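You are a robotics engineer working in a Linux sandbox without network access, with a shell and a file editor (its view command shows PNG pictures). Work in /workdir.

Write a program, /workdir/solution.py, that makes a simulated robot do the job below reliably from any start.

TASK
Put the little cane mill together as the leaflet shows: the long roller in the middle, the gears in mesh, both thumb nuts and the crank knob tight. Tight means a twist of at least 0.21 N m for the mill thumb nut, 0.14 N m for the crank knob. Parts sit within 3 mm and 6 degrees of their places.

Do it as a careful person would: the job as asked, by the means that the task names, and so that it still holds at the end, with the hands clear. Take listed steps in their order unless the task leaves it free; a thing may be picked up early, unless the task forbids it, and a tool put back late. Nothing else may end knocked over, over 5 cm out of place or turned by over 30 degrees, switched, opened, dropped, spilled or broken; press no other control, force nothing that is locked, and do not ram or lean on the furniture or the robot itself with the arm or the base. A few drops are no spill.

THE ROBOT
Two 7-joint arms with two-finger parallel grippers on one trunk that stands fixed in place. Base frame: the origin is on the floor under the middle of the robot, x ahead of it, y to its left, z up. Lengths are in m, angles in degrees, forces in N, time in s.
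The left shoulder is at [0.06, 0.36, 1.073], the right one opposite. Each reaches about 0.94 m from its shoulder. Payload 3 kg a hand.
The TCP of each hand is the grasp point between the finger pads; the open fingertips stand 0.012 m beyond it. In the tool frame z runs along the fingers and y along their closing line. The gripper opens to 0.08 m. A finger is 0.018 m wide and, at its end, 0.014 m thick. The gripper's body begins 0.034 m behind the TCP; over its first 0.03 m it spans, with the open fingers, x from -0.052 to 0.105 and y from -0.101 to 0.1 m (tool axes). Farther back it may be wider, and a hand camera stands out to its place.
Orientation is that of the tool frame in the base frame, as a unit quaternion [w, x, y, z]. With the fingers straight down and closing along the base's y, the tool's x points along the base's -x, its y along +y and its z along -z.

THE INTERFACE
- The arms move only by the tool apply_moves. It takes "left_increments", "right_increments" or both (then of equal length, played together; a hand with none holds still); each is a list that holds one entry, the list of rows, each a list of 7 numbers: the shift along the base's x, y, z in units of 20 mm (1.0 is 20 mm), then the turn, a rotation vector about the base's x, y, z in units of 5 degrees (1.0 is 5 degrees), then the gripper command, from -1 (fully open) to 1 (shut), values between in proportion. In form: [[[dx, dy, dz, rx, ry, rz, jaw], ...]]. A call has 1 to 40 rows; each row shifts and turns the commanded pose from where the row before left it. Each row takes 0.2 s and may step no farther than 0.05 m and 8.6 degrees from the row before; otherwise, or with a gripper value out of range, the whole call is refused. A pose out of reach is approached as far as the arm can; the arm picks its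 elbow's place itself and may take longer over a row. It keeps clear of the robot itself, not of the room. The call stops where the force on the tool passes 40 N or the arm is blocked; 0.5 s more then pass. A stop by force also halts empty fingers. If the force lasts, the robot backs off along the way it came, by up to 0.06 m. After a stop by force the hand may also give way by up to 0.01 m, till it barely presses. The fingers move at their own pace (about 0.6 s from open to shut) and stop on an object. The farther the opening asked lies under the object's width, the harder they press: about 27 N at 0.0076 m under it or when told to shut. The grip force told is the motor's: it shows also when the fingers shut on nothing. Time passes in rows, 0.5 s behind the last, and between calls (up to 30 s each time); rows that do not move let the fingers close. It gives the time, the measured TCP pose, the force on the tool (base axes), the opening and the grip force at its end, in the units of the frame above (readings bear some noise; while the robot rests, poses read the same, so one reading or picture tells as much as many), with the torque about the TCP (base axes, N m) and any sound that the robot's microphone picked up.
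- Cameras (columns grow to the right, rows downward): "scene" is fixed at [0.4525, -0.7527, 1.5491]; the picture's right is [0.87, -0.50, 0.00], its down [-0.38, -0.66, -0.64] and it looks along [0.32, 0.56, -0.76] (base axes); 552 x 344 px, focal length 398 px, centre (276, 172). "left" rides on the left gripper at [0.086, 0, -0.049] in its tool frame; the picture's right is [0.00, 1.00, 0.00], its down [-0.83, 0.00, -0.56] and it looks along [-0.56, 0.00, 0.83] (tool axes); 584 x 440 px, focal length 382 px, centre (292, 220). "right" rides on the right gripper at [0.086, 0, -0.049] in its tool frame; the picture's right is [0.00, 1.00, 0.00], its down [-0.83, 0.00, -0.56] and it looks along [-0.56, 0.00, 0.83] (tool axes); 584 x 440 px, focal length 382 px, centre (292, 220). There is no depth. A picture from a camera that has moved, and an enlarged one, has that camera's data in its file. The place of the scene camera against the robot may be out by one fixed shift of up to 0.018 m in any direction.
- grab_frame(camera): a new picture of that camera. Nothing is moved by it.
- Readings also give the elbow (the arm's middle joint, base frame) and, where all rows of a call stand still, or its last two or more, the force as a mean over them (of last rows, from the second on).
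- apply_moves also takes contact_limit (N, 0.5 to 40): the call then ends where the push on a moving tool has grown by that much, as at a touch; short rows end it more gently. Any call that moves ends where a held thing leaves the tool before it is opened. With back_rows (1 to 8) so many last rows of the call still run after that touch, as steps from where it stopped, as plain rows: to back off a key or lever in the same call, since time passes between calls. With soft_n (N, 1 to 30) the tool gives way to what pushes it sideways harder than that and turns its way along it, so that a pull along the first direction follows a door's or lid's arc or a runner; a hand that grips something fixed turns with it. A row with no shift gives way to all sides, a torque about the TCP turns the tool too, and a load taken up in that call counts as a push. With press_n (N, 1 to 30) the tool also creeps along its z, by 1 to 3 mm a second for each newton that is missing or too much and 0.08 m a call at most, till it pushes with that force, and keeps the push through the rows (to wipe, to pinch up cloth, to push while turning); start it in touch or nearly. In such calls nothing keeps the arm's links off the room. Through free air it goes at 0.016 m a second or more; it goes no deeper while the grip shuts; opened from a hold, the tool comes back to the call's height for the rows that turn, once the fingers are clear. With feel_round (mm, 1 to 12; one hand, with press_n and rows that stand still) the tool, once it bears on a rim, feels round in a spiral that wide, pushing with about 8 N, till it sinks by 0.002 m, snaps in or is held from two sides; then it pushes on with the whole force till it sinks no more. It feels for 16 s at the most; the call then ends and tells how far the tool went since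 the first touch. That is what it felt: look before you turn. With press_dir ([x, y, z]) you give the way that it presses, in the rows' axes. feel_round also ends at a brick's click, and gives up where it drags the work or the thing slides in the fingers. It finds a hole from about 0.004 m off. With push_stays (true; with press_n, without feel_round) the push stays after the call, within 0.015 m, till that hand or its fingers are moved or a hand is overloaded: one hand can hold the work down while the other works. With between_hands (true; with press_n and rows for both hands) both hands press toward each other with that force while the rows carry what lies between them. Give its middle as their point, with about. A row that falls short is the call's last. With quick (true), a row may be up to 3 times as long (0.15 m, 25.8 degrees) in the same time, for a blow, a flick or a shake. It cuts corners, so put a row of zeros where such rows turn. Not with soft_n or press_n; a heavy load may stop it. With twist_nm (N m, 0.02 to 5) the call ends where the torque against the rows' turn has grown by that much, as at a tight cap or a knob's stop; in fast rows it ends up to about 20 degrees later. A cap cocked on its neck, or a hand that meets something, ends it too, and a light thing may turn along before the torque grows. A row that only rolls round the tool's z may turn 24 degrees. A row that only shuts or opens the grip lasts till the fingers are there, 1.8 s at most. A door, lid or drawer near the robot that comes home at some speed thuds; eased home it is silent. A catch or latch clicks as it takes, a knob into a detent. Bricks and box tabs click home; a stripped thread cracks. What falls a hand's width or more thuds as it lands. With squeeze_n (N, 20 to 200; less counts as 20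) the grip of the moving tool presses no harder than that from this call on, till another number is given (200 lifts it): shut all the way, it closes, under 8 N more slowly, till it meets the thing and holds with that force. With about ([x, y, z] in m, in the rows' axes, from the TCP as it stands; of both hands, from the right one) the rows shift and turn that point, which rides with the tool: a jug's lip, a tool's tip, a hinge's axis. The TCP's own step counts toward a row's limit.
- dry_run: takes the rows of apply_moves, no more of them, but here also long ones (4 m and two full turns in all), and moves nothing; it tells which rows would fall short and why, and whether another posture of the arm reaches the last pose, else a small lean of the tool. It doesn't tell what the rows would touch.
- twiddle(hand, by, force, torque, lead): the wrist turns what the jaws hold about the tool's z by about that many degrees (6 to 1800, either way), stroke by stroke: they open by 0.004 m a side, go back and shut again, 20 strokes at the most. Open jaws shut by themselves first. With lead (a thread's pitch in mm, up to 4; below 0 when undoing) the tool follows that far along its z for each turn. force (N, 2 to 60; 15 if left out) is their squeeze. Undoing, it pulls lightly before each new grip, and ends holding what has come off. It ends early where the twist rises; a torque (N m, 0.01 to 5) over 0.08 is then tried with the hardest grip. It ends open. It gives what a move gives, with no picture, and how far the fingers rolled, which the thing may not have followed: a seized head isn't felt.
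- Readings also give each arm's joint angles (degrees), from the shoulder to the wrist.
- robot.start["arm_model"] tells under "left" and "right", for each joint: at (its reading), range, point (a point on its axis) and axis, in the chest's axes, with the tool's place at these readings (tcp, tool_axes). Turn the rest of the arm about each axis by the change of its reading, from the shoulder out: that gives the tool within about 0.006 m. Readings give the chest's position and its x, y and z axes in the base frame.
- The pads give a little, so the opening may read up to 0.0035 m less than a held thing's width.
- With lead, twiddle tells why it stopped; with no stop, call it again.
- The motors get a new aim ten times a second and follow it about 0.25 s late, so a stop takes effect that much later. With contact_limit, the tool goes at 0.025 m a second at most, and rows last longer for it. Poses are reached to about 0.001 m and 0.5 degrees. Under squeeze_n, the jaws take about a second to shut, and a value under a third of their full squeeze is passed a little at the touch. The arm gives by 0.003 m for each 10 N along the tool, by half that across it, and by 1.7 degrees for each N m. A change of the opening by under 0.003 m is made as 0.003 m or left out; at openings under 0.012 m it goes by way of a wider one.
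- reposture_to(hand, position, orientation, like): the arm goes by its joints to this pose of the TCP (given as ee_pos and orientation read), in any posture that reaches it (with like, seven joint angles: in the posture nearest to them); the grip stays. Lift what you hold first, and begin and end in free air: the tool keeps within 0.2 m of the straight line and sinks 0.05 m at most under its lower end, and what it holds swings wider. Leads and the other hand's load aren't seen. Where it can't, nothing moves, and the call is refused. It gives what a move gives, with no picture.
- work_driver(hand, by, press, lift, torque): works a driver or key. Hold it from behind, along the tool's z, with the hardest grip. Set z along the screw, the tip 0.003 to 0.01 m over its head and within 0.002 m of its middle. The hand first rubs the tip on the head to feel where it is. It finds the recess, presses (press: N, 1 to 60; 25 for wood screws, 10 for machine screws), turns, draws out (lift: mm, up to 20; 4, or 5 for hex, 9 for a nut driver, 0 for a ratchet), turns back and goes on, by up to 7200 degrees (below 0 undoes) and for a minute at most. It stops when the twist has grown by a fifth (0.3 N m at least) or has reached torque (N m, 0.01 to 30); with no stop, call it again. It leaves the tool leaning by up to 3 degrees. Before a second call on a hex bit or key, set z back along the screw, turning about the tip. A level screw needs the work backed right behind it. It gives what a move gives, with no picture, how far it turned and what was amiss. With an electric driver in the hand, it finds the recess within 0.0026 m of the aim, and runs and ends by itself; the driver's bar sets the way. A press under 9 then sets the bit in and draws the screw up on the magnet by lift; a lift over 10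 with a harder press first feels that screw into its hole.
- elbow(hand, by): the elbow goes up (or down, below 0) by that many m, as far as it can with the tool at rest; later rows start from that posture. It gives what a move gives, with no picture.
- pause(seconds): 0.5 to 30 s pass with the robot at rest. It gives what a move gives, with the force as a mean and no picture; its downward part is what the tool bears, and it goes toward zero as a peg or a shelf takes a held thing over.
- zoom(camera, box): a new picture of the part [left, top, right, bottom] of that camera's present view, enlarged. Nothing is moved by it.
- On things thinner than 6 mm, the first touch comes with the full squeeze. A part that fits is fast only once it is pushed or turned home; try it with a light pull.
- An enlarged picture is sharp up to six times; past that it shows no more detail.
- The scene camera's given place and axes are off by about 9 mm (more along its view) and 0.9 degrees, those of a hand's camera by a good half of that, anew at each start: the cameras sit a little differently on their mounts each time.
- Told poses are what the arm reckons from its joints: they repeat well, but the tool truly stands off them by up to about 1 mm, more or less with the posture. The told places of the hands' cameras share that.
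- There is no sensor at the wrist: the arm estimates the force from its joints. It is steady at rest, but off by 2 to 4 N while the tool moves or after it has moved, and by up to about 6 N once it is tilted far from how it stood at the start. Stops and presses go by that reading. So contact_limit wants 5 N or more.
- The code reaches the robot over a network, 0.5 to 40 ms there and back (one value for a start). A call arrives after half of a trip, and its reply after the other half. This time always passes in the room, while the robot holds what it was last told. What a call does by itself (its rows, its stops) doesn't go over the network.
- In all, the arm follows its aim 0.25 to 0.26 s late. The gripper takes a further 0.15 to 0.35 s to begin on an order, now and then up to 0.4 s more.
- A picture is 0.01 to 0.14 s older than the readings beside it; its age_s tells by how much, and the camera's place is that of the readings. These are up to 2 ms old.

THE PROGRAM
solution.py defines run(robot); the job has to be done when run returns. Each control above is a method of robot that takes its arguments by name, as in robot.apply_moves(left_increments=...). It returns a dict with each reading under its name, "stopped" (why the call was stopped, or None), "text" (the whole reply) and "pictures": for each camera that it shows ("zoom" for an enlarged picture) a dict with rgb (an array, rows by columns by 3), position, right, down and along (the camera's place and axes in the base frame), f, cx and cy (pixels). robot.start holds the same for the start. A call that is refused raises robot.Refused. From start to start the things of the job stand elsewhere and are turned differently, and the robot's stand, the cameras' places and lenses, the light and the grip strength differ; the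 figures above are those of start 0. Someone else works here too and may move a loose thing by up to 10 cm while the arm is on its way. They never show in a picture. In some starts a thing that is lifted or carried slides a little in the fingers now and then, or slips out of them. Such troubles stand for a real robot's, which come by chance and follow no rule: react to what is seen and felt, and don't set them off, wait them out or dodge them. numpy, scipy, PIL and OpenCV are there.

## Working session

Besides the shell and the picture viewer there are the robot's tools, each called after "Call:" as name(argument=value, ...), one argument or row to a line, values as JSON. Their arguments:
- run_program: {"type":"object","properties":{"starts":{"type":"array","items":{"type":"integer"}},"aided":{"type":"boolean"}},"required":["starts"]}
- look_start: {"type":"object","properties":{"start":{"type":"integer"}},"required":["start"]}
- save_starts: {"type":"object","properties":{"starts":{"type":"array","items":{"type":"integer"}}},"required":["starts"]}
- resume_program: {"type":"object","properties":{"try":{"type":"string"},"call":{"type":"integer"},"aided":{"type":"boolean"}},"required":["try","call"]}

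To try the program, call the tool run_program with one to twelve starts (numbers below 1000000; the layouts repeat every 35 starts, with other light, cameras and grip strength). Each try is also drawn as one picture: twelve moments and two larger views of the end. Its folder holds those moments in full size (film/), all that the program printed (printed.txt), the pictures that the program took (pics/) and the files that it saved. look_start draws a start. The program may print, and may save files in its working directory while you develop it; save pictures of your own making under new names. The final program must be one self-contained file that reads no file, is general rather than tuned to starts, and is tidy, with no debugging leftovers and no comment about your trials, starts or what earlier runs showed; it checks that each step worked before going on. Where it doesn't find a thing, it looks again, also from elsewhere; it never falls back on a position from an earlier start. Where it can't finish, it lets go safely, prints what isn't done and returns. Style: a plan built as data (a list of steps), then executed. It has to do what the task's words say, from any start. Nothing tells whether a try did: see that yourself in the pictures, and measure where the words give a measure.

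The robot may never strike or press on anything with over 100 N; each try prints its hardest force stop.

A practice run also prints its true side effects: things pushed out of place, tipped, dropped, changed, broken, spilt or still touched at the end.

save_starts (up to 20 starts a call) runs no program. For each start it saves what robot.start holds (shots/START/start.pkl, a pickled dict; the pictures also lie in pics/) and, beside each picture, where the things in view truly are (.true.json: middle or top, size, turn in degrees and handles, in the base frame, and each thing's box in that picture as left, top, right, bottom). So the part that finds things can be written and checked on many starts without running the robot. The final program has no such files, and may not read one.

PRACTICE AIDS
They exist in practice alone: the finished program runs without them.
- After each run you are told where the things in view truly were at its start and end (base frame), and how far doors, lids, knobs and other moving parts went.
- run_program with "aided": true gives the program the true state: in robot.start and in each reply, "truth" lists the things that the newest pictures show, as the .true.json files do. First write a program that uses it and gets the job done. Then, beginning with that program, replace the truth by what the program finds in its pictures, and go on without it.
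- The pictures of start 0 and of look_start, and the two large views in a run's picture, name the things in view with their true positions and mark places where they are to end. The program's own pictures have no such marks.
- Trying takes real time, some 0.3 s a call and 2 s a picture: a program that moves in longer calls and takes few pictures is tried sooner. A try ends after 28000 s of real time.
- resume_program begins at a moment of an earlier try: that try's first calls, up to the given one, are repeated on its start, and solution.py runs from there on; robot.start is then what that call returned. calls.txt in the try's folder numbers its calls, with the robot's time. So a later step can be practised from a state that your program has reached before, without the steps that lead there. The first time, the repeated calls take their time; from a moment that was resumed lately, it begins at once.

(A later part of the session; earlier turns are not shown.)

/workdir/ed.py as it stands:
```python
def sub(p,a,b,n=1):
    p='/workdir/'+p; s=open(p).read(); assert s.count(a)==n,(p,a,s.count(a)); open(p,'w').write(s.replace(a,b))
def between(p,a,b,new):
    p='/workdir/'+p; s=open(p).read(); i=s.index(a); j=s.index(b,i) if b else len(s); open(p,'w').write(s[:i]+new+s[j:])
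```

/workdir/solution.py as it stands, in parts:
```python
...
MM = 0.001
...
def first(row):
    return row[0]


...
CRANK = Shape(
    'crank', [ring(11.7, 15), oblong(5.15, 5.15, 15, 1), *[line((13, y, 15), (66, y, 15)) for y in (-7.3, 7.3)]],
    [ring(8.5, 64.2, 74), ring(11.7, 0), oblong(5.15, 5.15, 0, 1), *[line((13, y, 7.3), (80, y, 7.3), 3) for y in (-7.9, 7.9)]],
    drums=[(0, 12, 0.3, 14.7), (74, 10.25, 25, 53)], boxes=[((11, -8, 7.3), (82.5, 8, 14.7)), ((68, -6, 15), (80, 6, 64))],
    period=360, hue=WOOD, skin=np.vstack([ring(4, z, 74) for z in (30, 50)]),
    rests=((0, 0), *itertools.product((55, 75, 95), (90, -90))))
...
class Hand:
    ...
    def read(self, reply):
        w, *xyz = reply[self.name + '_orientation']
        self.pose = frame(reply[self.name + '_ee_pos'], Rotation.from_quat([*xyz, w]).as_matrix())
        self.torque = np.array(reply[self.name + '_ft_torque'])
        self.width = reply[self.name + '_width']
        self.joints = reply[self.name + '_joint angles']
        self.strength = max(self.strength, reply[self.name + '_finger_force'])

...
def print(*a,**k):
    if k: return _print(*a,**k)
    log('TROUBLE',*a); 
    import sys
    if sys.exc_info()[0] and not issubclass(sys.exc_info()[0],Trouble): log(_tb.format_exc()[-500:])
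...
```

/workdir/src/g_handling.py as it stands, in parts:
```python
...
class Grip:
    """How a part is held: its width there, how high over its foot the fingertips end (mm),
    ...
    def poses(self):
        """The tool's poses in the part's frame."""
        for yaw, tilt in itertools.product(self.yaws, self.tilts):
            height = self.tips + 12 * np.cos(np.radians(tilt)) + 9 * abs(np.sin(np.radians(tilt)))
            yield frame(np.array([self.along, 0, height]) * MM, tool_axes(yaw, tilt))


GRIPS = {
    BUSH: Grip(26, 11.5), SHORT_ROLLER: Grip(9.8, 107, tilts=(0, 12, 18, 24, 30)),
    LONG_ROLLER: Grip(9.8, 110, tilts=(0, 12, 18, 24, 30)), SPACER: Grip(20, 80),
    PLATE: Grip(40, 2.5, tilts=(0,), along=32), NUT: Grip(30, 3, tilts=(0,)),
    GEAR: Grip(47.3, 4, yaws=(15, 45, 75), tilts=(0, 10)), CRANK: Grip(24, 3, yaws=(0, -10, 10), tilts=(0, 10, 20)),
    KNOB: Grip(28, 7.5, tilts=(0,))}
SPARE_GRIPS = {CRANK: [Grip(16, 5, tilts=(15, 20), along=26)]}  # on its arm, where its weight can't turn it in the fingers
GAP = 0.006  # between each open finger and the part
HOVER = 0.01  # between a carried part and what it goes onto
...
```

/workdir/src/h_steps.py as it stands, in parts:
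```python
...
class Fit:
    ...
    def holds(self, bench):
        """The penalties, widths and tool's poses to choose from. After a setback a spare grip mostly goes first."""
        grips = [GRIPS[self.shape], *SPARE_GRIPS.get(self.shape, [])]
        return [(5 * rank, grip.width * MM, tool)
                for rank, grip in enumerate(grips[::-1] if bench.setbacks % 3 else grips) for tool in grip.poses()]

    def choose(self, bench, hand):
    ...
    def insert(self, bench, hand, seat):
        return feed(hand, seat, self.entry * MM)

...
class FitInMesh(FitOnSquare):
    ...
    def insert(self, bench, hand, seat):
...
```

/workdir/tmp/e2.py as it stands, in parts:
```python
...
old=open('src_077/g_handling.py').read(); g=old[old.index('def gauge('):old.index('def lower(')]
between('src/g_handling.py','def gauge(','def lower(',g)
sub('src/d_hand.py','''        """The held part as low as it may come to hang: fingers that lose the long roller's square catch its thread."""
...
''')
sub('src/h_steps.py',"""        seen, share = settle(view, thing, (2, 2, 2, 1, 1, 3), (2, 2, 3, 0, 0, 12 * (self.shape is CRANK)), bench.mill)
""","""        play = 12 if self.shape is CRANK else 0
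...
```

```bash
cd /workdir; grep -E "TRIAL|limit at|TROUBLE|lower short|feel" runs/080_start53/log.txt | cut -c1-200
```

```text
 933 1350.9    lower short -1.0 dxy [-0.5  0. ] dF [ 2.3 -0.2  2.4] [694.7 9.2 889.7 y66 t16]
 935 1354.0 TRIAL 0 1 [789.3 -221.3 733.5 y95 t180] w 15.5 15.5 gauge True lean 1 fed True then ev 0.89 lean 2 hub over seat -0.3
 940 1371.1    lower short -1.8 dxy [-0.  -0.6] dF [ 1.4 -0.2  2.5] [645.7 -342.6 751.7 y90 t18]
 977 1432.2    lower short 0.0 dxy [ 0.3 -0.1] dF [1.  0.8 2.1] [708.4 -26.5 890.3 y-25 t21]
 979 1435.3 TRIAL 1 2 [645.2 -369.5 734.7 y-91 t175] w 15.5 15.5 gauge True lean 1 fed True then ev 0.93 lean 1 hub over seat 0.6
 984 1451.8    lower short -2.0 dxy [0.9 0.1] dF [ 0.8 -1.6  2.3] [635.6 -256.1 752.6 y60 t24]
1031 1535.9    lower short 0.0 dxy [ 0.4 -0.3] dF [-0.9  0.8  0.2] [695.5 8.0 890.1 y65 t19]
1033 1539.1 TRIAL 2 1 [621.3 -278.2 734.9 y-121 t174] w 15.5 15.5 gauge True lean 5 fed True then ev 0.91 lean 2 hub over seat 0.7
1038 1555.9    lower short -0.8 dxy [-0.5  0.2] dF [-1.3  1.3  2.2] [650.6 -341.5 752.4 y120 t21]
1076 1616.8    lower short 0.3 dxy [0.5 0.3] dF [-1.3 -3.4  1.3] [695.8 9.1 890.4 y64 t14]
1078 1619.9 TRIAL 3 2 [662.6 -363.6 735.0 y-60 t175] w 15.5 15.5 gauge True lean 1 fed True then ev 0.88 lean 3 hub over seat 1.2
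1083 1637.8    lower short -1.3 dxy [0.  0.6] dF [-0.2 -0.8  2.5] [641.3 -323.8 751.6 y-60 t15]
1118 1703.7    lower short -1.5 dxy [-0.2 -0. ] dF [-1.9 -0.6  1.9] [694.8 9.1 889.8 y65 t16]
1120 1706.8 TRIAL 4 1 [627.0 -300.8 734.7 y120 t174] w 15.5 15.5 gauge True lean 1 fed True then ev 0.90 lean 5 hub over seat 1.2
1125 1724.5    lower short -1.3 dxy [-0.   0.8] dF [0.1 0.2 3.8] [641.2 -322.8 751.0 y-60 t12]
1166 1792.2    lower short 10.9 dxy [ 0.8 -0. ] dF [ 0.2  2.  -3.7] [684.6 -15.0 898.2 y75 t30]
1169 1796.9    lower short 5.7 dxy [ 0.8 -1.3] dF [-1.6  1.4  4.7] [684.6 -16.3 893.0 y75 t30]
1172 1801.7    lower short 5.1 dxy [1.  0.7] dF [-0.8  1.2  0.1] [684.8 -14.3 892.4 y75 t30]
1174 1804.7 TRIAL 5 3 [627.3 -299.0 734.0 y119 t174] w 22.9 22.9 gauge True lean 10 fed True then ev 1.00 lean 10 hub over seat 4.2
1180 1823.8    lower short 0.6 dxy [0.5 0.1] dF [ 0.5 -0.2  2.8] [593.3 -131.0 747.7 y0 t24]
1216 1885.0    lower short -1.0 dxy [ 0.2 -0.1] dF [ 2.8 -1.4  1. ] [692.5 10.7 890.6 y73 t20]
1218 1888.1 TRIAL 6 1 [592.9 -130.8 730.9 y-180 t174] w 15.5 15.5 gauge True lean 1 fed True then ev 0.91 lean 2 hub over seat 0.1
1223 1904.7    lower short -1.5 dxy [-0.1 -0.5] dF [-0.1 -1.6  2.5] [634.4 -257.3 752.2 y60 t21]
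1271 1994.4    lower short -1.1 dxy [0.4 0.4] dF [ 0.8 -2.3  3. ] [710.3 -22.3 890.5 y-16 t21]
1274 1997.2 TRIAL last seated
1298 2027.7    lower short 1.2 dxy [0.2 0.3] dF [0.3 0.2 1.4] [682.7 -16.0 913.3 y23 t1]
```

```bash
cd /workdir; cat > tmp/e.py <<'EOF'
import sys; sys.path.insert(0,'/workdir')
from ed import *
sub('src/g_handling.py',"""SPARE_GRIPS = {CRANK: [Grip(16, 5, tilts=(15, 20), along=26)]}  # on its arm, where its weight can't turn it in the fingers
""","""BALANCED_GRIPS = {CRANK: [Grip(16, 5, tilts=(15, 20), along=26)]}  # where the part's weight can't turn it in the fingers
""")
sub('src/h_steps.py','''        """The penalties, widths and tool's poses to choose from. After a setback a spare grip mostly goes first."""
        grips = [GRIPS[self.shape], *SPARE_GRIPS.get(self.shape, [])]
        return [(5 * rank, grip.width * MM, tool)
                for rank, grip in enumerate(grips[::-1] if bench.setbacks % 3 else grips) for tool in grip.poses()]
''','''        """The penalties, widths and tool's poses to choose from. A balanced grip goes first, but for every third attempt."""
        grips = [*BALANCED_GRIPS.get(self.shape, []), GRIPS[self.shape]]
        return [(4 * rank, grip.width * MM, tool)
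                for rank, grip in enumerate(grips[::-1] if bench.setbacks % 3 == 2 else grips) for tool in grip.poses()]
''')
EOF
python3 tmp/e.py; cp extra.py tmp/extra_080.py; : > extra.py; sh mk.sh; python3 -c "
import ast;s=open('solution.py').read();ast.parse(s);print(len(s.splitlines()),max(map(len,s.splitlines())))
import importlib.util as u;sp=u.spec_from_file_location('s','solution.py');m=u.module_from_spec(sp);import sys;sys.modules['s']=m;sp.loader.exec_module(m);print(len(m.PLAN))"; grep -nE "open\(|log\(|pickle|truth|dev_|overlay" solution.py; python3 -m pyflakes solution.py 2>&1 | head; cp solution.py good_081.py; rm -rf src_081; cp -r src src_081
```

```text
2296 135
26
python3.13: No module named pyflakes
```

Call:
run_program(
  starts=[90,91,92,93,94,95,96,97,98,99,100,101],
)

```text
start 90: the program ran to its end; ended at 1970 s after 1100 calls; force stops 0; side effects: none; picture: runs/081_start90/film.png
truly, at the start (base frame, m): cane mill base middle [0.776, -0.028, 0.799], turned -163.0 degrees; mill bush middle [0.78, 0.341, 0.743], turned -93.0 degrees; mill bush middle [0.72, 0.344, 0.743], turned -93.0 degrees; short mill roller middle [0.859, 0.336, 0.797], turned -93.0 degrees; mill gear middle [0.65, 0.348, 0.741], turned -93.0 degrees; mill bush middle [0.783, 0.265, 0.743], turned 51.0 degrees; mill bush middle [0.72, 0.302, 0.743], turned 164.0 degrees; long mill roller middle [0.849, 0.166, 0.81], turned -93.0 degrees; mill gear middle [0.645, 0.264, 0.741], turned -93.0 degrees; mill bush middle [0.786, 0.188, 0.743], turned -156.0 degrees; mill bush middle [0.71, 0.175, 0.743], turned -93.0 degrees; short mill roller middle [0.854, 0.251, 0.797], turned -93.0 degrees; mill gear middle [0.64, 0.179, 0.741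], turned -93.0 degrees; mill spacer middle [0.851, -0.395, 0.78], turned -95.0 degrees; mill spacer middle [0.846, -0.454, 0.78], turned -95.0 degrees; mill top plate middle [0.728, -0.339, 0.747], turned -95.0 degrees
truly, at the end (base frame, m): cane mill base middle [0.677, -0.049, 0.799], turned -175.0 degrees; short mill roller middle [0.636, -0.061, 0.813], turned 110.0 degrees; mill gear middle [0.677, -0.058, 0.865], turned 27.0 degrees; mill bush middle [0.636, -0.061, 0.849], turned 22.0 degrees; mill bush middle [0.72, -0.055, 0.849], turned -146.0 degrees; long mill roller middle [0.677, -0.058, 0.827], turned -64.0 degrees; mill gear middle [0.636, -0.061, 0.865], turned 115.0 degrees; short mill roller middle [0.719, -0.055, 0.814], turned 110.0 degrees; mill gear middle [0.719, -0.055, 0.865], turned -156.0 degrees; mill spacer middle [0.578, -0.066, 0.794], turned -61.0 degrees; mill top plate middle [0.678, -0.058, 0.845], turned 5.0 degrees; mill crank middle [0.659, -0.026, 0.904], turned 121.0 degrees; mill thumb nut middle [0.777, -0.049, 0.857], turned -121.0 degrees; crank knob middle [0.677, -0.058, 0.895], turned -152.0 degrees; mill gear tray middle [0.743, -0.34, 0.743], turned -95.0 degrees
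The mill is put together.

start 91: the program ran to its end; ended at 2205 s after 1232 calls; force stops 0; side effects: none; picture: runs/081_start91/film.png
truly, at the start (base frame, m): cane mill base middle [0.806, 0.077, 0.799], turned -165.0 degrees; mill bush middle [0.768, 0.444, 0.743], turned -87.0 degrees; mill bush middle [0.708, 0.441, 0.743], turned -87.0 degrees; short mill roller middle [0.848, 0.448, 0.797], turned -87.0 degrees; mill gear middle [0.638, 0.438, 0.741], turned -87.0 degrees; mill bush middle [0.787, 0.39, 0.743], turned 113.0 degrees; mill bush middle [0.706, 0.381, 0.743], turned 172.0 degrees; long mill roller middle [0.855, 0.278, 0.81], turned -87.0 degrees; mill gear middle [0.642, 0.353, 0.741], turned -87.0 degrees; mill bush middle [0.776, 0.274, 0.743], turned -87.0 degrees; mill bush middle [0.716, 0.271, 0.743], turned -87.0 degrees; short mill roller middle [0.852, 0.363, 0.797], turned -87.0 degrees; mill gear middle [0.646, 0.268, 0.741], turned -87.0 degrees; mill spacer middle [0.849, -0.286, 0.78], turned -95.0 degrees; mill spacer middle [0.844, -0.346, 0.78], turned -95.0 degrees; mill top plate middle [0.727, -0.23, 0.747], turned -95.0 degrees
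truly, at the end (base frame, m): cane mill base middle [0.676, 0.062, 0.799], turned 140.0 degrees; short mill roller middle [0.639, 0.083, 0.814], turned 166.0 degrees; mill gear middle [0.67, 0.056, 0.865], turned -62.0 degrees; long mill roller middle [0.67, 0.056, 0.827], turned -154.0 degrees; mill gear middle [0.703, 0.028, 0.865], turned 171.0 degrees; mill bush middle [0.639, 0.083, 0.849], turned -100.0 degrees; mill bush middle [0.67, 0.056, 0.849], turned -149.0 degrees; short mill roller middle [0.703, 0.028, 0.813], turned 166.0 degrees; mill gear middle [0.639, 0.083, 0.865], turned 171.0 degrees; mill spacer middle [0.593, 0.119, 0.794], turned -85.0 degrees; mill spacer middle [0.747, -0.009, 0.794], turned -115.0 degrees; mill top plate middle [0.671, 0.056, 0.845], turned -40.0 degrees; mill crank middle [0.651, 0.088, 0.904], turned 121.0 degrees; mill thumb nut middle [0.594, 0.12, 0.857], turned -92.0 degrees; mill thumb nut middle [0.747, -0.008, 0.857], turned -115.0 degrees; crank knob middle [0.67, 0.056, 0.895], turned 178.0 degrees
The mill is put together.

start 92: the program ran to its end; ended at 2300 s after 1359 calls; force stops 0; side effects: none; picture: runs/081_start92/film.png
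truly, at the start (base frame, m): cane mill base middle [0.783, -0.137, 0.799], turned -89.0 degrees; mill bush middle [0.773, 0.233, 0.743], turned -87.0 degrees; mill bush middle [0.713, 0.23, 0.743], turned -87.0 degrees; short mill roller middle [0.853, 0.237, 0.797], turned -87.0 degrees; mill gear middle [0.643, 0.226, 0.741], turned -87.0 degrees; mill bush middle [0.763, 0.152, 0.743], turned 1.0 degrees; mill bush middle [0.717, 0.145, 0.743], turned -87.0 degrees; long mill roller middle [0.862, 0.067, 0.81], turned -87.0 degrees; mill gear middle [0.647, 0.141, 0.741], turned -87.0 degrees; mill bush middle [0.801, 0.064, 0.743], turned 50.0 degrees; mill bush middle [0.722, 0.06, 0.743], turned -87.0 degrees; short mill roller middle [0.857, 0.152, 0.797], turned -87.0 degrees; mill gear middle [0.652, 0.056, 0.741], turned -87.0 degrees; mill spacer middle [0.87, -0.459, 0.78], turned -87.0 degrees; mill spacer middle [0.873, -0.519, 0.78], turned -87.0 degrees; mill top plate middle [0.741, -0.421, 0.747], turned -87.0 degrees
truly, at the end (base frame, m): cane mill base middle [0.658, -0.128, 0.799], turned -132.0 degrees; short mill roller middle [0.636, -0.165, 0.813], turned 45.0 degrees; mill gear middle [0.664, -0.133, 0.865], turned 122.0 degrees; long mill roller middle [0.664, -0.134, 0.827], turned 33.0 degrees; mill gear middle [0.636, -0.165, 0.865], turned 140.0 degrees; mill bush middle [0.664, -0.134, 0.849], turned -41.0 degrees; mill bush middle [0.693, -0.103, 0.849], turned -113.0 degrees; short mill roller middle [0.693, -0.103, 0.813], turned 68.0 degrees; mill gear middle [0.693, -0.103, 0.865], turned 163.0 degrees; mill spacer middle [0.598, -0.209, 0.794], turned -54.0 degrees; mill spacer middle [0.731, -0.06, 0.794], turned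 -61.0 degrees; mill top plate middle [0.664, -0.134, 0.845], turned 48.0 degrees; mill crank middle [0.643, -0.103, 0.904], turned 125.0 degrees; mill thumb nut middle [0.598, -0.208, 0.857], turned -95.0 degrees; mill thumb nut middle [0.731, -0.059, 0.857], turned -97.0 degrees; crank knob middle [0.664, -0.133, 0.895], turned -84.0 degrees
The mill is put together.

start 93: the program ran to its end; ended at 2046 s after 1111 calls; force stops 0; side effects: none; picture: runs/081_start93/film.png
truly, at the start (base frame, m): cane mill base middle [0.755, -0.15, 0.799], turned -166.0 degrees; mill bush middle [0.775, 0.239, 0.743], turned -90.0 degrees; mill bush middle [0.715, 0.239, 0.743], turned -90.0 degrees; short mill roller middle [0.855, 0.239, 0.797], turned -90.0 degrees; mill gear middle [0.645, 0.239, 0.741], turned -90.0 degrees; mill bush middle [0.763, 0.198, 0.743], turned 167.0 degrees; mill bush middle [0.71, 0.115, 0.743], turned -180.0 degrees; long mill roller middle [0.855, 0.069, 0.81], turned -90.0 degrees; mill gear middle [0.645, 0.154, 0.741], turned -90.0 degrees; mill bush middle [0.775, 0.069, 0.743], turned -90.0 degrees; mill bush middle [0.715, 0.069, 0.743], turned -90.0 degrees; short mill roller middle [0.855, 0.154, 0.797], turned -90.0 degrees; mill gear middle [0.645, 0.069, 0.741], turned -90.0 degrees; mill spacer middle [0.872, -0.465, 0.78], turned -90.0 degrees; mill spacer middle [0.872, -0.525, 0.78], turned -90.0 degrees; mill top plate middle [0.746, -0.419, 0.747], turned -90.0 degrees
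truly, at the end (base frame, m): cane mill base middle [0.657, -0.117, 0.799], turned -131.0 degrees; mill bush middle [0.692, -0.091, 0.849], turned -167.0 degrees; short mill roller middle [0.635, -0.153, 0.813], turned 140.0 degrees; mill gear middle [0.663, -0.122, 0.865], turned 25.0 degrees; long mill roller middle [0.663, -0.122, 0.827], turned -64.0 degrees; mill gear middle [0.635, -0.153, 0.865], turned -125.0 degrees; short mill roller middle [0.692, -0.092, 0.813], turned 164.0 degrees; mill gear middle [0.692, -0.092, 0.865], turned -101.0 degrees; mill spacer middle [0.597, -0.198, 0.794], turned -58.0 degrees; mill spacer middle [0.728, -0.047, 0.794], turned -59.0 degrees; mill top plate middle [0.664, -0.122, 0.845], turned 49.0 degrees; mill crank middle [0.644, -0.09, 0.904], turned 121.0 degrees; mill thumb nut middle [0.597, -0.197, 0.857], turned -107.0 degrees; mill thumb nut middle [0.729, -0.047, 0.857], turned -107.0 degrees; crank knob middle [0.663, -0.122, 0.895], turned 178.0 degrees; mill gear tray middle [0.761, -0.419, 0.743], turned -90.0 degrees
fit the bush at +0 mm, 20 mm up: the bush is no longer where it was
The mill is put together.

start 94: the program ran to its end; ended at 2000 s after 1118 calls; force stops 0; side effects: none; picture: runs/081_start94/film.png
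truly, at the start (base frame, m): cane mill base middle [0.75, -0.086, 0.799], turned -90.0 degrees; mill bush middle [0.769, 0.286, 0.743], turned -87.0 degrees; mill bush middle [0.709, 0.283, 0.743], turned -87.0 degrees; short mill roller middle [0.849, 0.289, 0.797], turned -87.0 degrees; mill gear middle [0.639, 0.279, 0.741], turned -87.0 degrees; mill bush middle [0.774, 0.227, 0.743], turned -71.0 degrees; mill bush middle [0.719, 0.156, 0.743], turned 2.0 degrees; long mill roller middle [0.857, 0.12, 0.81], turned -87.0 degrees; mill gear middle [0.643, 0.194, 0.741], turned -87.0 degrees; mill bush middle [0.774, 0.126, 0.743], turned 37.0 degrees; mill bush middle [0.717, 0.113, 0.743], turned -87.0 degrees; short mill roller middle [0.853, 0.204, 0.797], turned -87.0 degrees; mill gear middle [0.647, 0.109, 0.741], turned -87.0 degrees; mill spacer middle [0.867, -0.415, 0.78], turned -90.0 degrees; mill spacer middle [0.867, -0.475, 0.78], turned -90.0 degrees; mill top plate middle [0.74, -0.37, 0.747], turned -90.0 degrees
truly, at the end (base frame, m): cane mill base middle [0.677, -0.089, 0.799], turned -129.0 degrees; short mill roller middle [0.657, -0.127, 0.813], turned 147.0 degrees; mill gear middle [0.684, -0.093, 0.865], turned 23.0 degrees; long mill roller middle [0.684, -0.093, 0.827], turned -67.0 degrees; mill gear middle [0.657, -0.127, 0.865], turned -118.0 degrees; mill bush middle [0.711, -0.062, 0.849], turned -79.0 degrees; short mill roller middle [0.711, -0.062, 0.813], turned 172.0 degrees; mill gear middle [0.711, -0.062, 0.865], turned -93.0 degrees; mill spacer middle [0.621, -0.172, 0.794], turned -58.0 degrees; mill spacer middle [0.746, -0.016, 0.794], turned -54.0 degrees; mill top plate middle [0.684, -0.094, 0.845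], turned -129.0 degrees; mill crank middle [0.667, -0.06, 0.904], turned 118.0 degrees; mill thumb nut middle [0.746, -0.016, 0.857], turned -87.0 degrees; mill thumb nut middle [0.621, -0.172, 0.857], turned -104.0 degrees; crank knob middle [0.684, -0.093, 0.895], turned 175.0 degrees; mill gear tray middle [0.755, -0.37, 0.743], turned -90.0 degrees
The mill is put together.

start 95: the program ran to its end; ended at 2170 s after 1185 calls; force stops 0; side effects: none; picture: runs/081_start95/film.png
truly, at the start (base frame, m): cane mill base middle [0.809, -0.134, 0.799], turned -159.0 degrees; mill bush middle [0.772, 0.226, 0.743], turned -92.0 degrees; mill bush middle [0.712, 0.228, 0.743], turned -92.0 degrees; short mill roller middle [0.852, 0.223, 0.797], turned -92.0 degrees; mill gear middle [0.642, 0.231, 0.741], turned -92.0 degrees; mill bush middle [0.799, 0.141, 0.743], turned -178.0 degrees; mill bush middle [0.733, 0.131, 0.743], turned 65.0 degrees; long mill roller middle [0.846, 0.053, 0.81], turned -92.0 degrees; mill gear middle [0.639, 0.146, 0.741], turned -92.0 degrees; mill bush middle [0.788, 0.075, 0.743], turned -102.0 degrees; mill bush middle [0.706, 0.058, 0.743], turned -92.0 degrees; short mill roller middle [0.849, 0.138, 0.797], turned -92.0 degrees; mill gear middle [0.636, 0.061, 0.741], turned -92.0 degrees; mill spacer middle [0.872, -0.47, 0.78], turned -87.0 degrees; mill spacer middle [0.875, -0.53, 0.78], turned -87.0 degrees; mill top plate middle [0.743, -0.432, 0.747], turned -87.0 degrees
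truly, at the end (base frame, m): cane mill base middle [0.657, -0.123, 0.799], turned -132.0 degrees; short mill roller middle [0.635, -0.159, 0.813], turned 51.0 degrees; mill gear middle [0.662, -0.129, 0.865], turned 116.0 degrees; long mill roller middle [0.663, -0.129, 0.827], turned 26.0 degrees; mill gear middle [0.635, -0.159, 0.865], turned 145.0 degrees; mill bush middle [0.663, -0.129, 0.849], turned 153.0 degrees; mill bush middle [0.693, -0.097, 0.849], turned -116.0 degrees; short mill roller middle [0.693, -0.098, 0.813], turned 73.0 degrees; mill gear middle [0.693, -0.098, 0.865], turned 168.0 degrees; mill spacer middle [0.597, -0.203, 0.794], turned -56.0 degrees; mill spacer middle [0.73, -0.055, 0.794], turned -57.0 degrees; mill top plate middle [0.664, -0.129, 0.845], turned 48.0 degrees; mill crank middle [0.644, -0.096, 0.904], turned 120.0 degrees; mill thumb nut middle [0.73, -0.054, 0.857], turned -107.0 degrees; crank knob middle [0.662, -0.128, 0.896], turned -91.0 degrees; mill gear tray middle [0.758, -0.431, 0.743], turned -87.0 degrees
fit the bush at +0 mm, 110 mm up: the bush is no longer where it was
The mill is put together.

start 96: the program ran to its end; ended at 2051 s after 1101 calls; force stops 0; side effects: none; picture: runs/081_start96/film.png
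truly, at the start (base frame, m): cane mill base middle [0.831, 0.07, 0.799], turned -82.0 degrees; mill bush middle [0.78, 0.447, 0.743], turned -90.0 degrees; mill bush middle [0.72, 0.447, 0.743], turned -90.0 degrees; short mill roller middle [0.86, 0.446, 0.797], turned -90.0 degrees; mill gear middle [0.65, 0.448, 0.741], turned -90.0 degrees; mill bush middle [0.779, 0.362, 0.743], turned -90.0 degrees; mill bush middle [0.719, 0.362, 0.743], turned -90.0 degrees; long mill roller middle [0.858, 0.276, 0.81], turned -90.0 degrees; mill gear middle [0.649, 0.363, 0.741], turned -90.0 degrees; mill bush middle [0.789, 0.269, 0.743], turned 110.0 degrees; mill bush middle [0.718, 0.277, 0.743], turned -90.0 degrees; short mill roller middle [0.859, 0.361, 0.797], turned -90.0 degrees; mill gear middle [0.648, 0.278, 0.741], turned -90.0 degrees; mill spacer middle [0.87, -0.271, 0.78], turned -82.0 degrees; mill spacer middle [0.878, -0.33, 0.78], turned -82.0 degrees; mill top plate middle [0.738, -0.243, 0.747], turned -82.0 degrees
truly, at the end (base frame, m): cane mill base middle [0.682, 0.057, 0.799], turned -51.0 degrees; short mill roller middle [0.663, 0.095, 0.814], turned 152.0 degrees; mill gear middle [0.688, 0.063, 0.865], turned -67.0 degrees; long mill roller middle [0.688, 0.063, 0.827], turned 22.0 degrees; mill gear middle [0.714, 0.029, 0.865], turned 156.0 degrees; mill bush middle [0.663, 0.095, 0.849], turned 85.0 degrees; mill bush middle [0.688, 0.063, 0.849], turned -148.0 degrees; short mill roller middle [0.714, 0.029, 0.813], turned 151.0 degrees; mill gear middle [0.663, 0.096, 0.865], turned 157.0 degrees; mill spacer middle [0.751, -0.015, 0.794], turned -29.0 degrees; mill spacer middle [0.624, 0.139, 0.794], turned -53.0 degrees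; mill top plate middle [0.688, 0.063, 0.845], turned 129.0 degrees; mill crank middle [0.671, 0.096, 0.904], turned 117.0 degrees; mill thumb nut middle [0.751, -0.016, 0.857], turned -109.0 degrees; mill thumb nut middle [0.625, 0.14, 0.857], turned -95.0 degrees; crank knob middle [0.688, 0.064, 0.895], turned -156.0 degrees
The mill is put together.

start 97: the program ran to its end; ended at 2780 s after 1719 calls; force stops 0; side effects: none; picture: runs/081_start97/film.png
truly, at the start (base frame, m): cane mill base middle [0.735, -0.084, 0.799], turned 152.0 degrees; mill bush middle [0.814, 0.287, 0.743], turned -101.0 degrees; mill bush middle [0.755, 0.298, 0.743], turned -101.0 degrees; short mill roller middle [0.893, 0.272, 0.797], turned -101.0 degrees; mill gear middle [0.687, 0.312, 0.741], turned -101.0 degrees; mill bush middle [0.798, 0.204, 0.743], turned -101.0 degrees; mill bush middle [0.744, 0.195, 0.743], turned 70.0 degrees; long mill roller middle [0.861, 0.105, 0.81], turned -101.0 degrees; mill gear middle [0.671, 0.228, 0.741], turned -101.0 degrees; mill bush middle [0.782, 0.12, 0.743], turned -101.0 degrees; mill bush middle [0.723, 0.131, 0.743], turned -101.0 degrees; short mill roller middle [0.877, 0.189, 0.797], turned -101.0 degrees; mill gear middle [0.655, 0.145, 0.741], turned -101.0 degrees; mill spacer middle [0.853, -0.435, 0.78], turned -93.0 degrees; mill spacer middle [0.849, -0.495, 0.78], turned -93.0 degrees; mill top plate middle [0.728, -0.383, 0.747], turned -93.0 degrees
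truly, at the end (base frame, m): cane mill base middle [0.676, -0.048, 0.799], turned 133.0 degrees; mill bush middle [0.641, -0.023, 0.849], turned -120.0 degrees; short mill roller middle [0.697, -0.085, 0.813], turned 129.0 degrees; mill gear middle [0.641, -0.022, 0.865], turned 66.0 degrees; mill bush middle [0.669, -0.055, 0.849], turned -169.0 degrees; long mill roller middle [0.669, -0.055, 0.827], turned 23.0 degrees; mill gear middle [0.697, -0.085, 0.865], turned 134.0 degrees; short mill roller middle [0.641, -0.022, 0.813], turned 151.0 degrees; mill gear middle [0.669, -0.055, 0.865], turned -64.0 degrees; mill spacer middle [0.737, -0.128, 0.794], turned -111.0 degrees; mill spacer middle [0.601, 0.019, 0.794], turned -74.0 degrees; mill top plate middle [0.67, -0.055, 0.845], turned -47.0 degrees; mill crank middle [0.652, -0.023, 0.904], turned 118.0 degrees; mill thumb nut middle [0.601, 0.019, 0.857], turned -85.0 degrees; mill thumb nut middle [0.738, -0.127, 0.857], turned -109.0 degrees; crank knob middle [0.669, -0.055, 0.895], turned -164.0 degrees
fit the short roller at -42 mm, 22 mm up: the short roller slipped out of the fingers
fit the bush at +42 mm, 110 mm up: the bush slipped out of the fingers
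tighten the thumb nut at +100 mm: the thumb nut does not get tight
tighten the crank knob at +0 mm: the crank knob does not get tight
The mill is put together.

start 98: the program ran to its end; ended at 2211 s after 1205 calls; force stops 0; side effects: none; picture: runs/081_start98/film.png
truly, at the start (base frame, m): cane mill base middle [0.749, -0.03, 0.799], turned -88.0 degrees; mill bush middle [0.78, 0.335, 0.743], turned -90.0 degrees; mill bush middle [0.72, 0.335, 0.743], turned -90.0 degrees; short mill roller middle [0.86, 0.335, 0.797], turned -90.0 degrees; mill gear middle [0.65, 0.335, 0.741], turned -90.0 degrees; mill bush middle [0.806, 0.266, 0.743], turned -50.0 degrees; mill bush middle [0.721, 0.228, 0.743], turned 103.0 degrees; long mill roller middle [0.86, 0.165, 0.81], turned -90.0 degrees; mill gear middle [0.65, 0.25, 0.741], turned -90.0 degrees; mill bush middle [0.78, 0.165, 0.743], turned -90.0 degrees; mill bush middle [0.72, 0.165, 0.743], turned -90.0 degrees; short mill roller middle [0.86, 0.25, 0.797], turned -90.0 degrees; mill gear middle [0.65, 0.165, 0.741], turned -90.0 degrees; mill spacer middle [0.858, -0.356, 0.78], turned -84.0 degrees; mill spacer middle [0.865, -0.415, 0.78], turned -84.0 degrees; mill top plate middle [0.727, -0.325, 0.747], turned -84.0 degrees
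truly, at the end (base frame, m): cane mill base middle [0.663, -0.046, 0.799], turned -132.0 degrees; short mill roller middle [0.641, -0.083, 0.813], turned 165.0 degrees; mill gear middle [0.67, -0.051, 0.865], turned 27.0 degrees; mill bush middle [0.67, -0.051, 0.849], turned -122.0 degrees; mill bush middle [0.699, -0.021, 0.849], turned 154.0 degrees; long mill roller middle [0.67, -0.051, 0.827], turned -64.0 degrees; mill gear middle [0.641, -0.083, 0.865], turned 80.0 degrees; short mill roller middle [0.699, -0.021, 0.814], turned 162.0 degrees; mill gear middle [0.699, -0.021, 0.865], turned -103.0 degrees; mill spacer middle [0.602, -0.127, 0.794], turned -65.0 degrees; mill spacer middle [0.736, 0.022, 0.794], turned -58.0 degrees; mill top plate middle [0.67, -0.052, 0.845], turned 48.0 degrees; mill crank middle [0.651, -0.019, 0.904], turned 121.0 degrees; mill thumb nut middle [0.736, 0.022, 0.857], turned -67.0 degrees; mill thumb nut middle [0.603, -0.127, 0.857], turned -97.0 degrees; crank knob middle [0.67, -0.05, 0.895], turned 179.0 degrees
fit the bush at -42 mm, 20 mm up: the bush slipped out of the fingers
The mill is put together.

start 99: the program ran to its end; ended at 2158 s after 1173 calls; force stops 0; side effects: none; picture: runs/081_start99/film.png
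truly, at the start (base frame, m): cane mill base middle [0.741, -0.091, 0.799], turned -156.0 degrees; mill bush middle [0.77, 0.282, 0.743], turned -90.0 degrees; mill bush middle [0.71, 0.282, 0.743], turned -90.0 degrees; short mill roller middle [0.85, 0.281, 0.797], turned -90.0 degrees; mill gear middle [0.64, 0.283, 0.741], turned -90.0 degrees; mill bush middle [0.769, 0.197, 0.743], turned -90.0 degrees; mill bush middle [0.712, 0.159, 0.743], turned -35.0 degrees; long mill roller middle [0.849, 0.111, 0.81], turned -90.0 degrees; mill gear middle [0.639, 0.198, 0.741], turned -90.0 degrees; mill bush middle [0.769, 0.112, 0.743], turned -90.0 degrees; mill bush middle [0.709, 0.112, 0.743], turned -90.0 degrees; short mill roller middle [0.849, 0.196, 0.797], turned -90.0 degrees; mill gear middle [0.639, 0.113, 0.741], turned -90.0 degrees; mill spacer middle [0.858, -0.412, 0.78], turned -88.0 degrees; mill spacer middle [0.86, -0.472, 0.78], turned -88.0 degrees; mill top plate middle [0.729, -0.372, 0.747], turned -88.0 degrees
truly, at the end (base frame, m): cane mill base middle [0.676, -0.036, 0.799], turned 160.0 degrees; short mill roller middle [0.713, -0.059, 0.813], turned 173.0 degrees; mill gear middle [0.673, -0.043, 0.865], turned -58.0 degrees; mill bush middle [0.673, -0.043, 0.849], turned -53.0 degrees; long mill roller middle [0.674, -0.043, 0.827], turned -150.0 degrees; mill gear middle [0.713, -0.059, 0.865], turned 178.0 degrees; mill bush middle [0.634, -0.028, 0.849], turned -33.0 degrees; short mill roller middle [0.634, -0.028, 0.814], turned 173.0 degrees; mill gear middle [0.634, -0.027, 0.865], turned -93.0 degrees; mill spacer middle [0.766, -0.078, 0.794], turned -74.0 degrees; mill spacer middle [0.579, -0.009, 0.794],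 turned -47.0 degrees; mill top plate middle [0.674, -0.043, 0.845], turned -21.0 degrees; mill crank middle [0.652, -0.013, 0.904], turned 125.0 degrees; mill thumb nut middle [0.579, -0.009, 0.857], turned -78.0 degrees; mill thumb nut middle [0.766, -0.079, 0.857], turned -92.0 degrees; crank knob middle [0.673, -0.043, 0.895], turned -180.0 degrees
The mill is put together.

start 100: the program ran to its end; ended at 2160 s after 1184 calls; force stops 0; side effects: none; picture: runs/081_start100/film.png
truly, at the start (base frame, m): cane mill base middle [0.745, -0.02, 0.799], turned 8.0 degrees; mill bush middle [0.774, 0.336, 0.743], turned -89.0 degrees; mill bush middle [0.714, 0.335, 0.743], turned -89.0 degrees; short mill roller middle [0.854, 0.337, 0.797], turned -89.0 degrees; mill gear middle [0.644, 0.334, 0.741], turned -89.0 degrees; mill bush middle [0.795, 0.211, 0.743], turned 121.0 degrees; mill bush middle [0.784, 0.262, 0.743], turned 149.0 degrees; long mill roller middle [0.857, 0.167, 0.81], turned -89.0 degrees; mill gear middle [0.646, 0.249, 0.741], turned -89.0 degrees; mill bush middle [0.777, 0.166, 0.743], turned -89.0 degrees; mill bush middle [0.717, 0.165, 0.743], turned -89.0 degrees; short mill roller middle [0.856, 0.252, 0.797], turned -89.0 degrees; mill gear middle [0.647, 0.164, 0.741], turned -89.0 degrees; mill spacer middle [0.851, -0.357, 0.78], turned -92.0 degrees; mill spacer middle [0.849, -0.417, 0.78], turned -92.0 degrees; mill top plate middle [0.726, -0.306, 0.747], turned -92.0 degrees
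truly, at the end (base frame, m): cane mill base middle [0.673, -0.021, 0.799], turned -25.0 degrees; short mill roller middle [0.714, -0.033, 0.814], turned 167.0 degrees; mill gear middle [0.676, -0.014, 0.865], turned -64.0 degrees; mill bush middle [0.638, 0.005, 0.849], turned 86.0 degrees; long mill roller middle [0.676, -0.014, 0.827], turned -156.0 degrees; mill gear middle [0.714, -0.033, 0.865], turned 171.0 degrees; mill bush middle [0.676, -0.014, 0.849], turned -112.0 degrees; short mill roller middle [0.639, 0.005, 0.813], turned 172.0 degrees; mill gear middle [0.639, 0.005, 0.865], turned -93.0 degrees; mill spacer middle [0.766, -0.057, 0.794], turned -87.0 degrees; mill spacer middle [0.585, 0.029, 0.794], turned -51.0 degrees; mill top plate middle [0.677, -0.014, 0.845], turned -25.0 degrees; mill crank middle [0.659, 0.019, 0.904], turned 118.0 degrees; mill thumb nut middle [0.767, -0.057, 0.857], turned -117.0 degrees; mill thumb nut middle [0.586, 0.029, 0.857], turned -89.0 degrees; crank knob middle [0.676, -0.014, 0.895], turned 147.0 degrees
fit the crank at +0 mm, 142 mm up: the crank slipped out of the fingers
The mill is put together.

start 101: the program ran to its end; ended at 2256 s after 1246 calls; force stops 0; side effects: none; picture: runs/081_start101/film.png
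truly, at the start (base frame, m): cane mill base middle [0.768, 0.063, 0.799], turned 179.0 degrees; mill bush middle [0.763, 0.444, 0.743], turned -85.0 degrees; mill bush middle [0.703, 0.439, 0.743], turned -85.0 degrees; short mill roller middle [0.843, 0.452, 0.797], turned -85.0 degrees; mill gear middle [0.634, 0.432, 0.741], turned -85.0 degrees; mill bush middle [0.797, 0.371, 0.743], turned 119.0 degrees; mill bush middle [0.747, 0.324, 0.743], turned -46.0 degrees; long mill roller middle [0.858, 0.282, 0.81], turned -85.0 degrees; mill gear middle [0.641, 0.348, 0.741], turned -85.0 degrees; mill bush middle [0.779, 0.275, 0.743], turned -85.0 degrees; mill bush middle [0.719, 0.27, 0.743], turned -85.0 degrees; short mill roller middle [0.851, 0.367, 0.797], turned -85.0 degrees; mill gear middle [0.649, 0.263, 0.741], turned -85.0 degrees; mill spacer middle [0.883, -0.24, 0.78], turned -80.0 degrees; mill spacer middle [0.893, -0.299, 0.78], turned -80.0 degrees; mill top plate middle [0.75, -0.218, 0.747], turned -80.0 degrees
truly, at the end (base frame, m): cane mill base middle [0.685, 0.066, 0.799], turned 137.0 degrees; mill bush middle [0.679, 0.059, 0.849], turned -175.0 degrees; short mill roller middle [0.71, 0.03, 0.813], turned 159.0 degrees; mill gear middle [0.679, 0.059, 0.865], turned -58.0 degrees; long mill roller middle [0.679, 0.059, 0.827], turned 30.0 degrees; mill gear middle [0.71, 0.03, 0.865], turned 163.0 degrees; mill bush middle [0.649, 0.088, 0.849], turned -102.0 degrees; short mill roller middle [0.649, 0.088, 0.813], turned 161.0 degrees; mill gear middle [0.649, 0.088, 0.865], turned 163.0 degrees; mill spacer middle [0.753, -0.009, 0.794], turned -20.0 degrees; mill spacer middle [0.605, 0.127, 0.794], turned -44.0 degrees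; mill top plate middle [0.68, 0.059, 0.845], turned -43.0 degrees; mill crank middle [0.657, 0.09, 0.904], turned 125.0 degrees; mill thumb nut middle [0.606, 0.127, 0.857], turned -77.0 degrees; mill thumb nut middle [0.753, -0.009, 0.857], turned -91.0 degrees; crank knob middle [0.679, 0.06, 0.895], turned -154.0 degrees
The mill is put together.
```

```bash
cd /workdir; for d in runs/081_*; do echo "== $d"; cut -c1-200 $d/printed.txt; done
```

```text
== runs/081_start100
fit the crank at +0 mm, 142 mm up: the crank slipped out of the fingers
The mill is put together.
== runs/081_start101
The mill is put together.
== runs/081_start90
The mill is put together.
== runs/081_start91
The mill is put together.
== runs/081_start92
The mill is put together.
== runs/081_start93
fit the bush at +0 mm, 20 mm up: the bush is no longer where it was
The mill is put together.
== runs/081_start94
The mill is put together.
== runs/081_start95
fit the bush at +0 mm, 110 mm up: the bush is no longer where it was
The mill is put together.
== runs/081_start96
The mill is put together.
== runs/081_start97
fit the short roller at -42 mm, 22 mm up: the short roller slipped out of the fingers
fit the bush at +42 mm, 110 mm up: the bush slipped out of the fingers
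tighten the thumb nut at +100 mm: the thumb nut does not get tight
tighten the crank knob at +0 mm: the crank knob does not get tight
The mill is put together.
== runs/081_start98
fit the bush at -42 mm, 20 mm up: the bush slipped out of the fingers
The mill is put together.
== runs/081_start99
The mill is put together.
```

View /workdir/runs/081_start95/film.png

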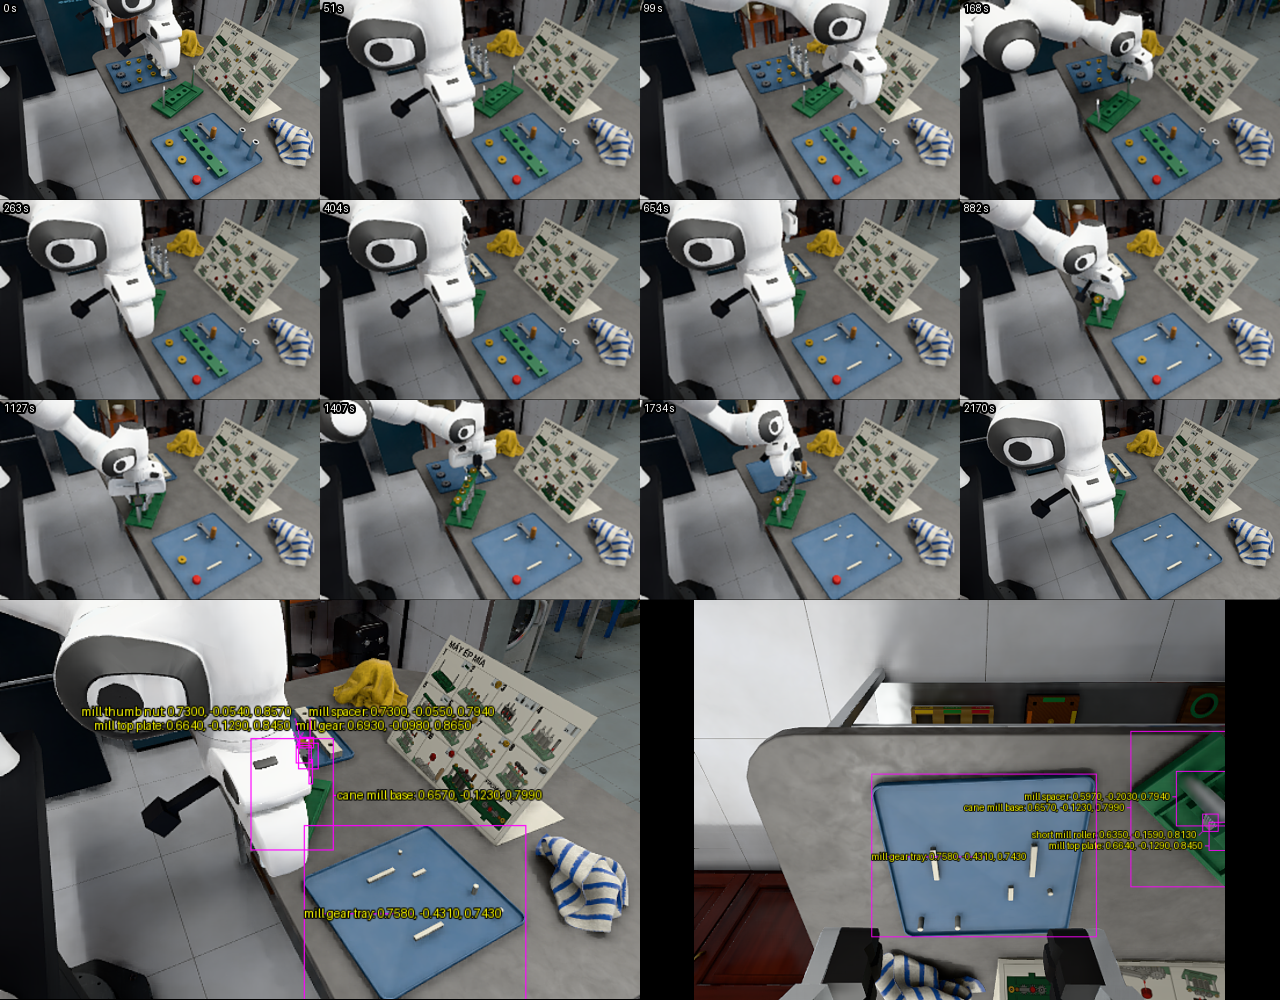

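View /workdir/runs/081_start90/film.png

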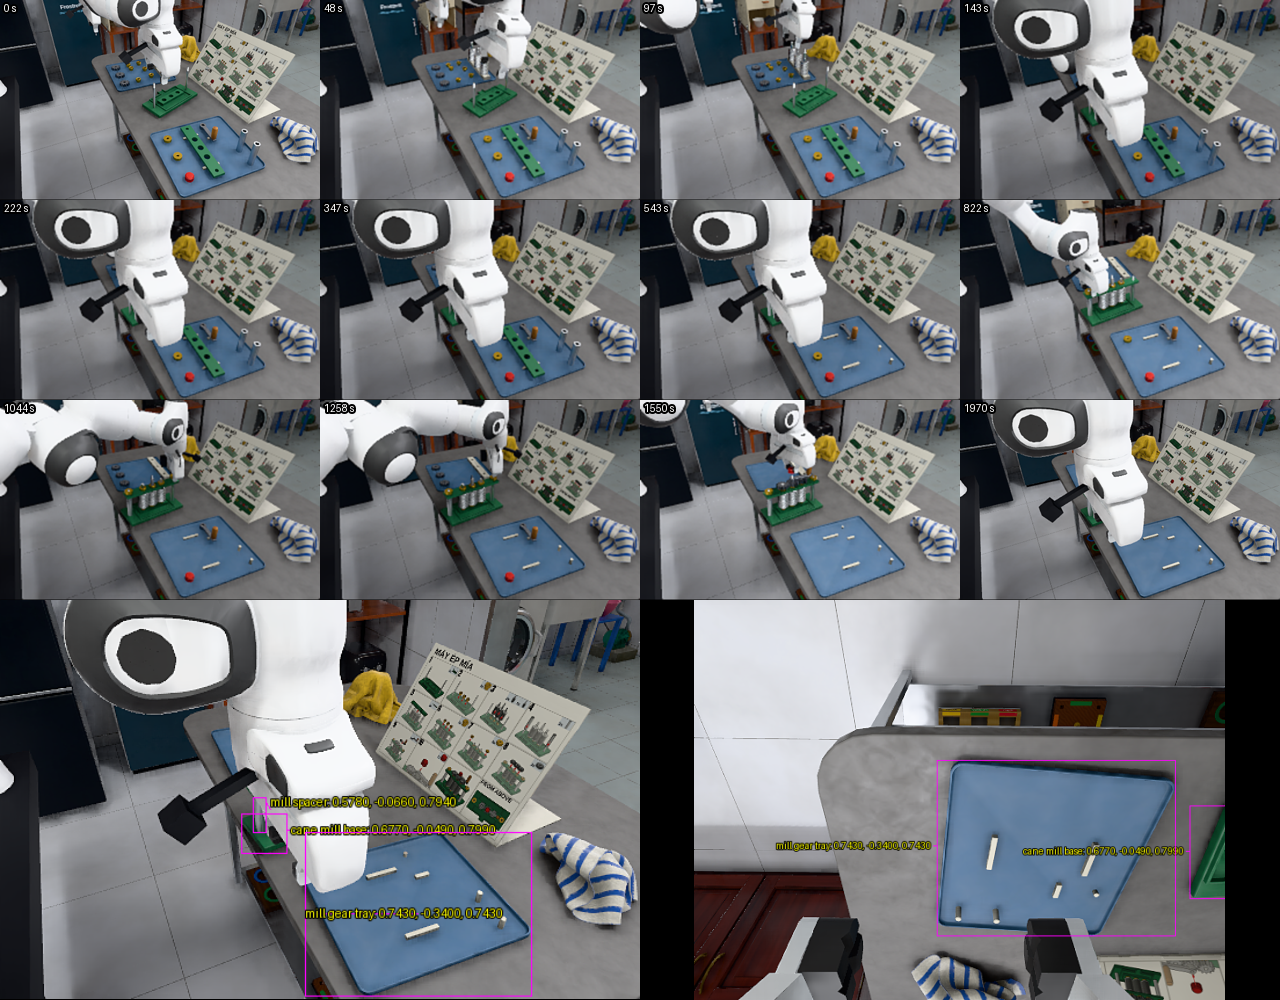

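```bash
cd /workdir; ls runs/081_start97 runs/081_start97/film; tail -12 runs/081_start97/calls.txt | cut -c1-250; grep -n -B1 -A12 "strength" src/d_hand.py | head -70
```

```text
runs/081_start97:
calls.txt
film
film.png
pics
printed.txt
solution.py

runs/081_start97/film:
00_0s.png
01_46s.png
02_118s.png
03_188s.png
04_389s.png
05_596s.png
06_852s.png
07_1127s.png
08_1604s.png
09_1972s.png
10_2637s.png
11_2780s.png
1708 2761.5 s apply_moves
1709 2762.6 s apply_moves
1710 2763.7 s apply_moves
1711 2765.7 s apply_moves
1712 2766.8 s apply_moves
1713 2767.5 s apply_moves
1714 2768.6 s apply_moves
1715 2770.2 s apply_moves
1716 2771.3 s apply_moves
1717 2773.1 s apply_moves
1718 2776.4 s apply_moves
1719 2780.1 s apply_moves
53-        self.shoulder = np.array(robot.start['chest position']) + robot.start['arm_model'][name]['point'][0]
54:        self.strength = 20.0
55-        self.read(robot.start)
56-        self.aim, self.opening = self.pose, WIDEST
57-        self.mount = np.eye(4)
58-        self.sensor = View(robot.start['pictures'][name])
59-        self.lens = inverse(self.pose) @ self.sensor.told
60-        self.cast = cast_of(self.sensor.rgb)
61-        self.held, self.held_width = None, 0.0
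62-
63-    def read(self, reply):
64-        w, *xyz = reply[self.name + '_orientation']
65-        self.pose = frame(reply[self.name + '_ee_pos'], Rotation.from_quat([*xyz, w]).as_matrix())
66-        self.torque = np.array(reply[self.name + '_ft_torque'])
--
68-        self.joints = reply[self.name + '_joint angles']
69:        self.strength = max(self.strength, reply[self.name + '_finger_force'])
70-
71-    @property
72-    def position(self):
73-        return self.pose[:3, 3]
74-
75-    @property
76-    def load(self):
77-        """The held part where it is now."""
78-        return Thing(self.held.shape, self.pose @ self.held.pose)
79-
80-    @property
81-    def blockers(self):
```

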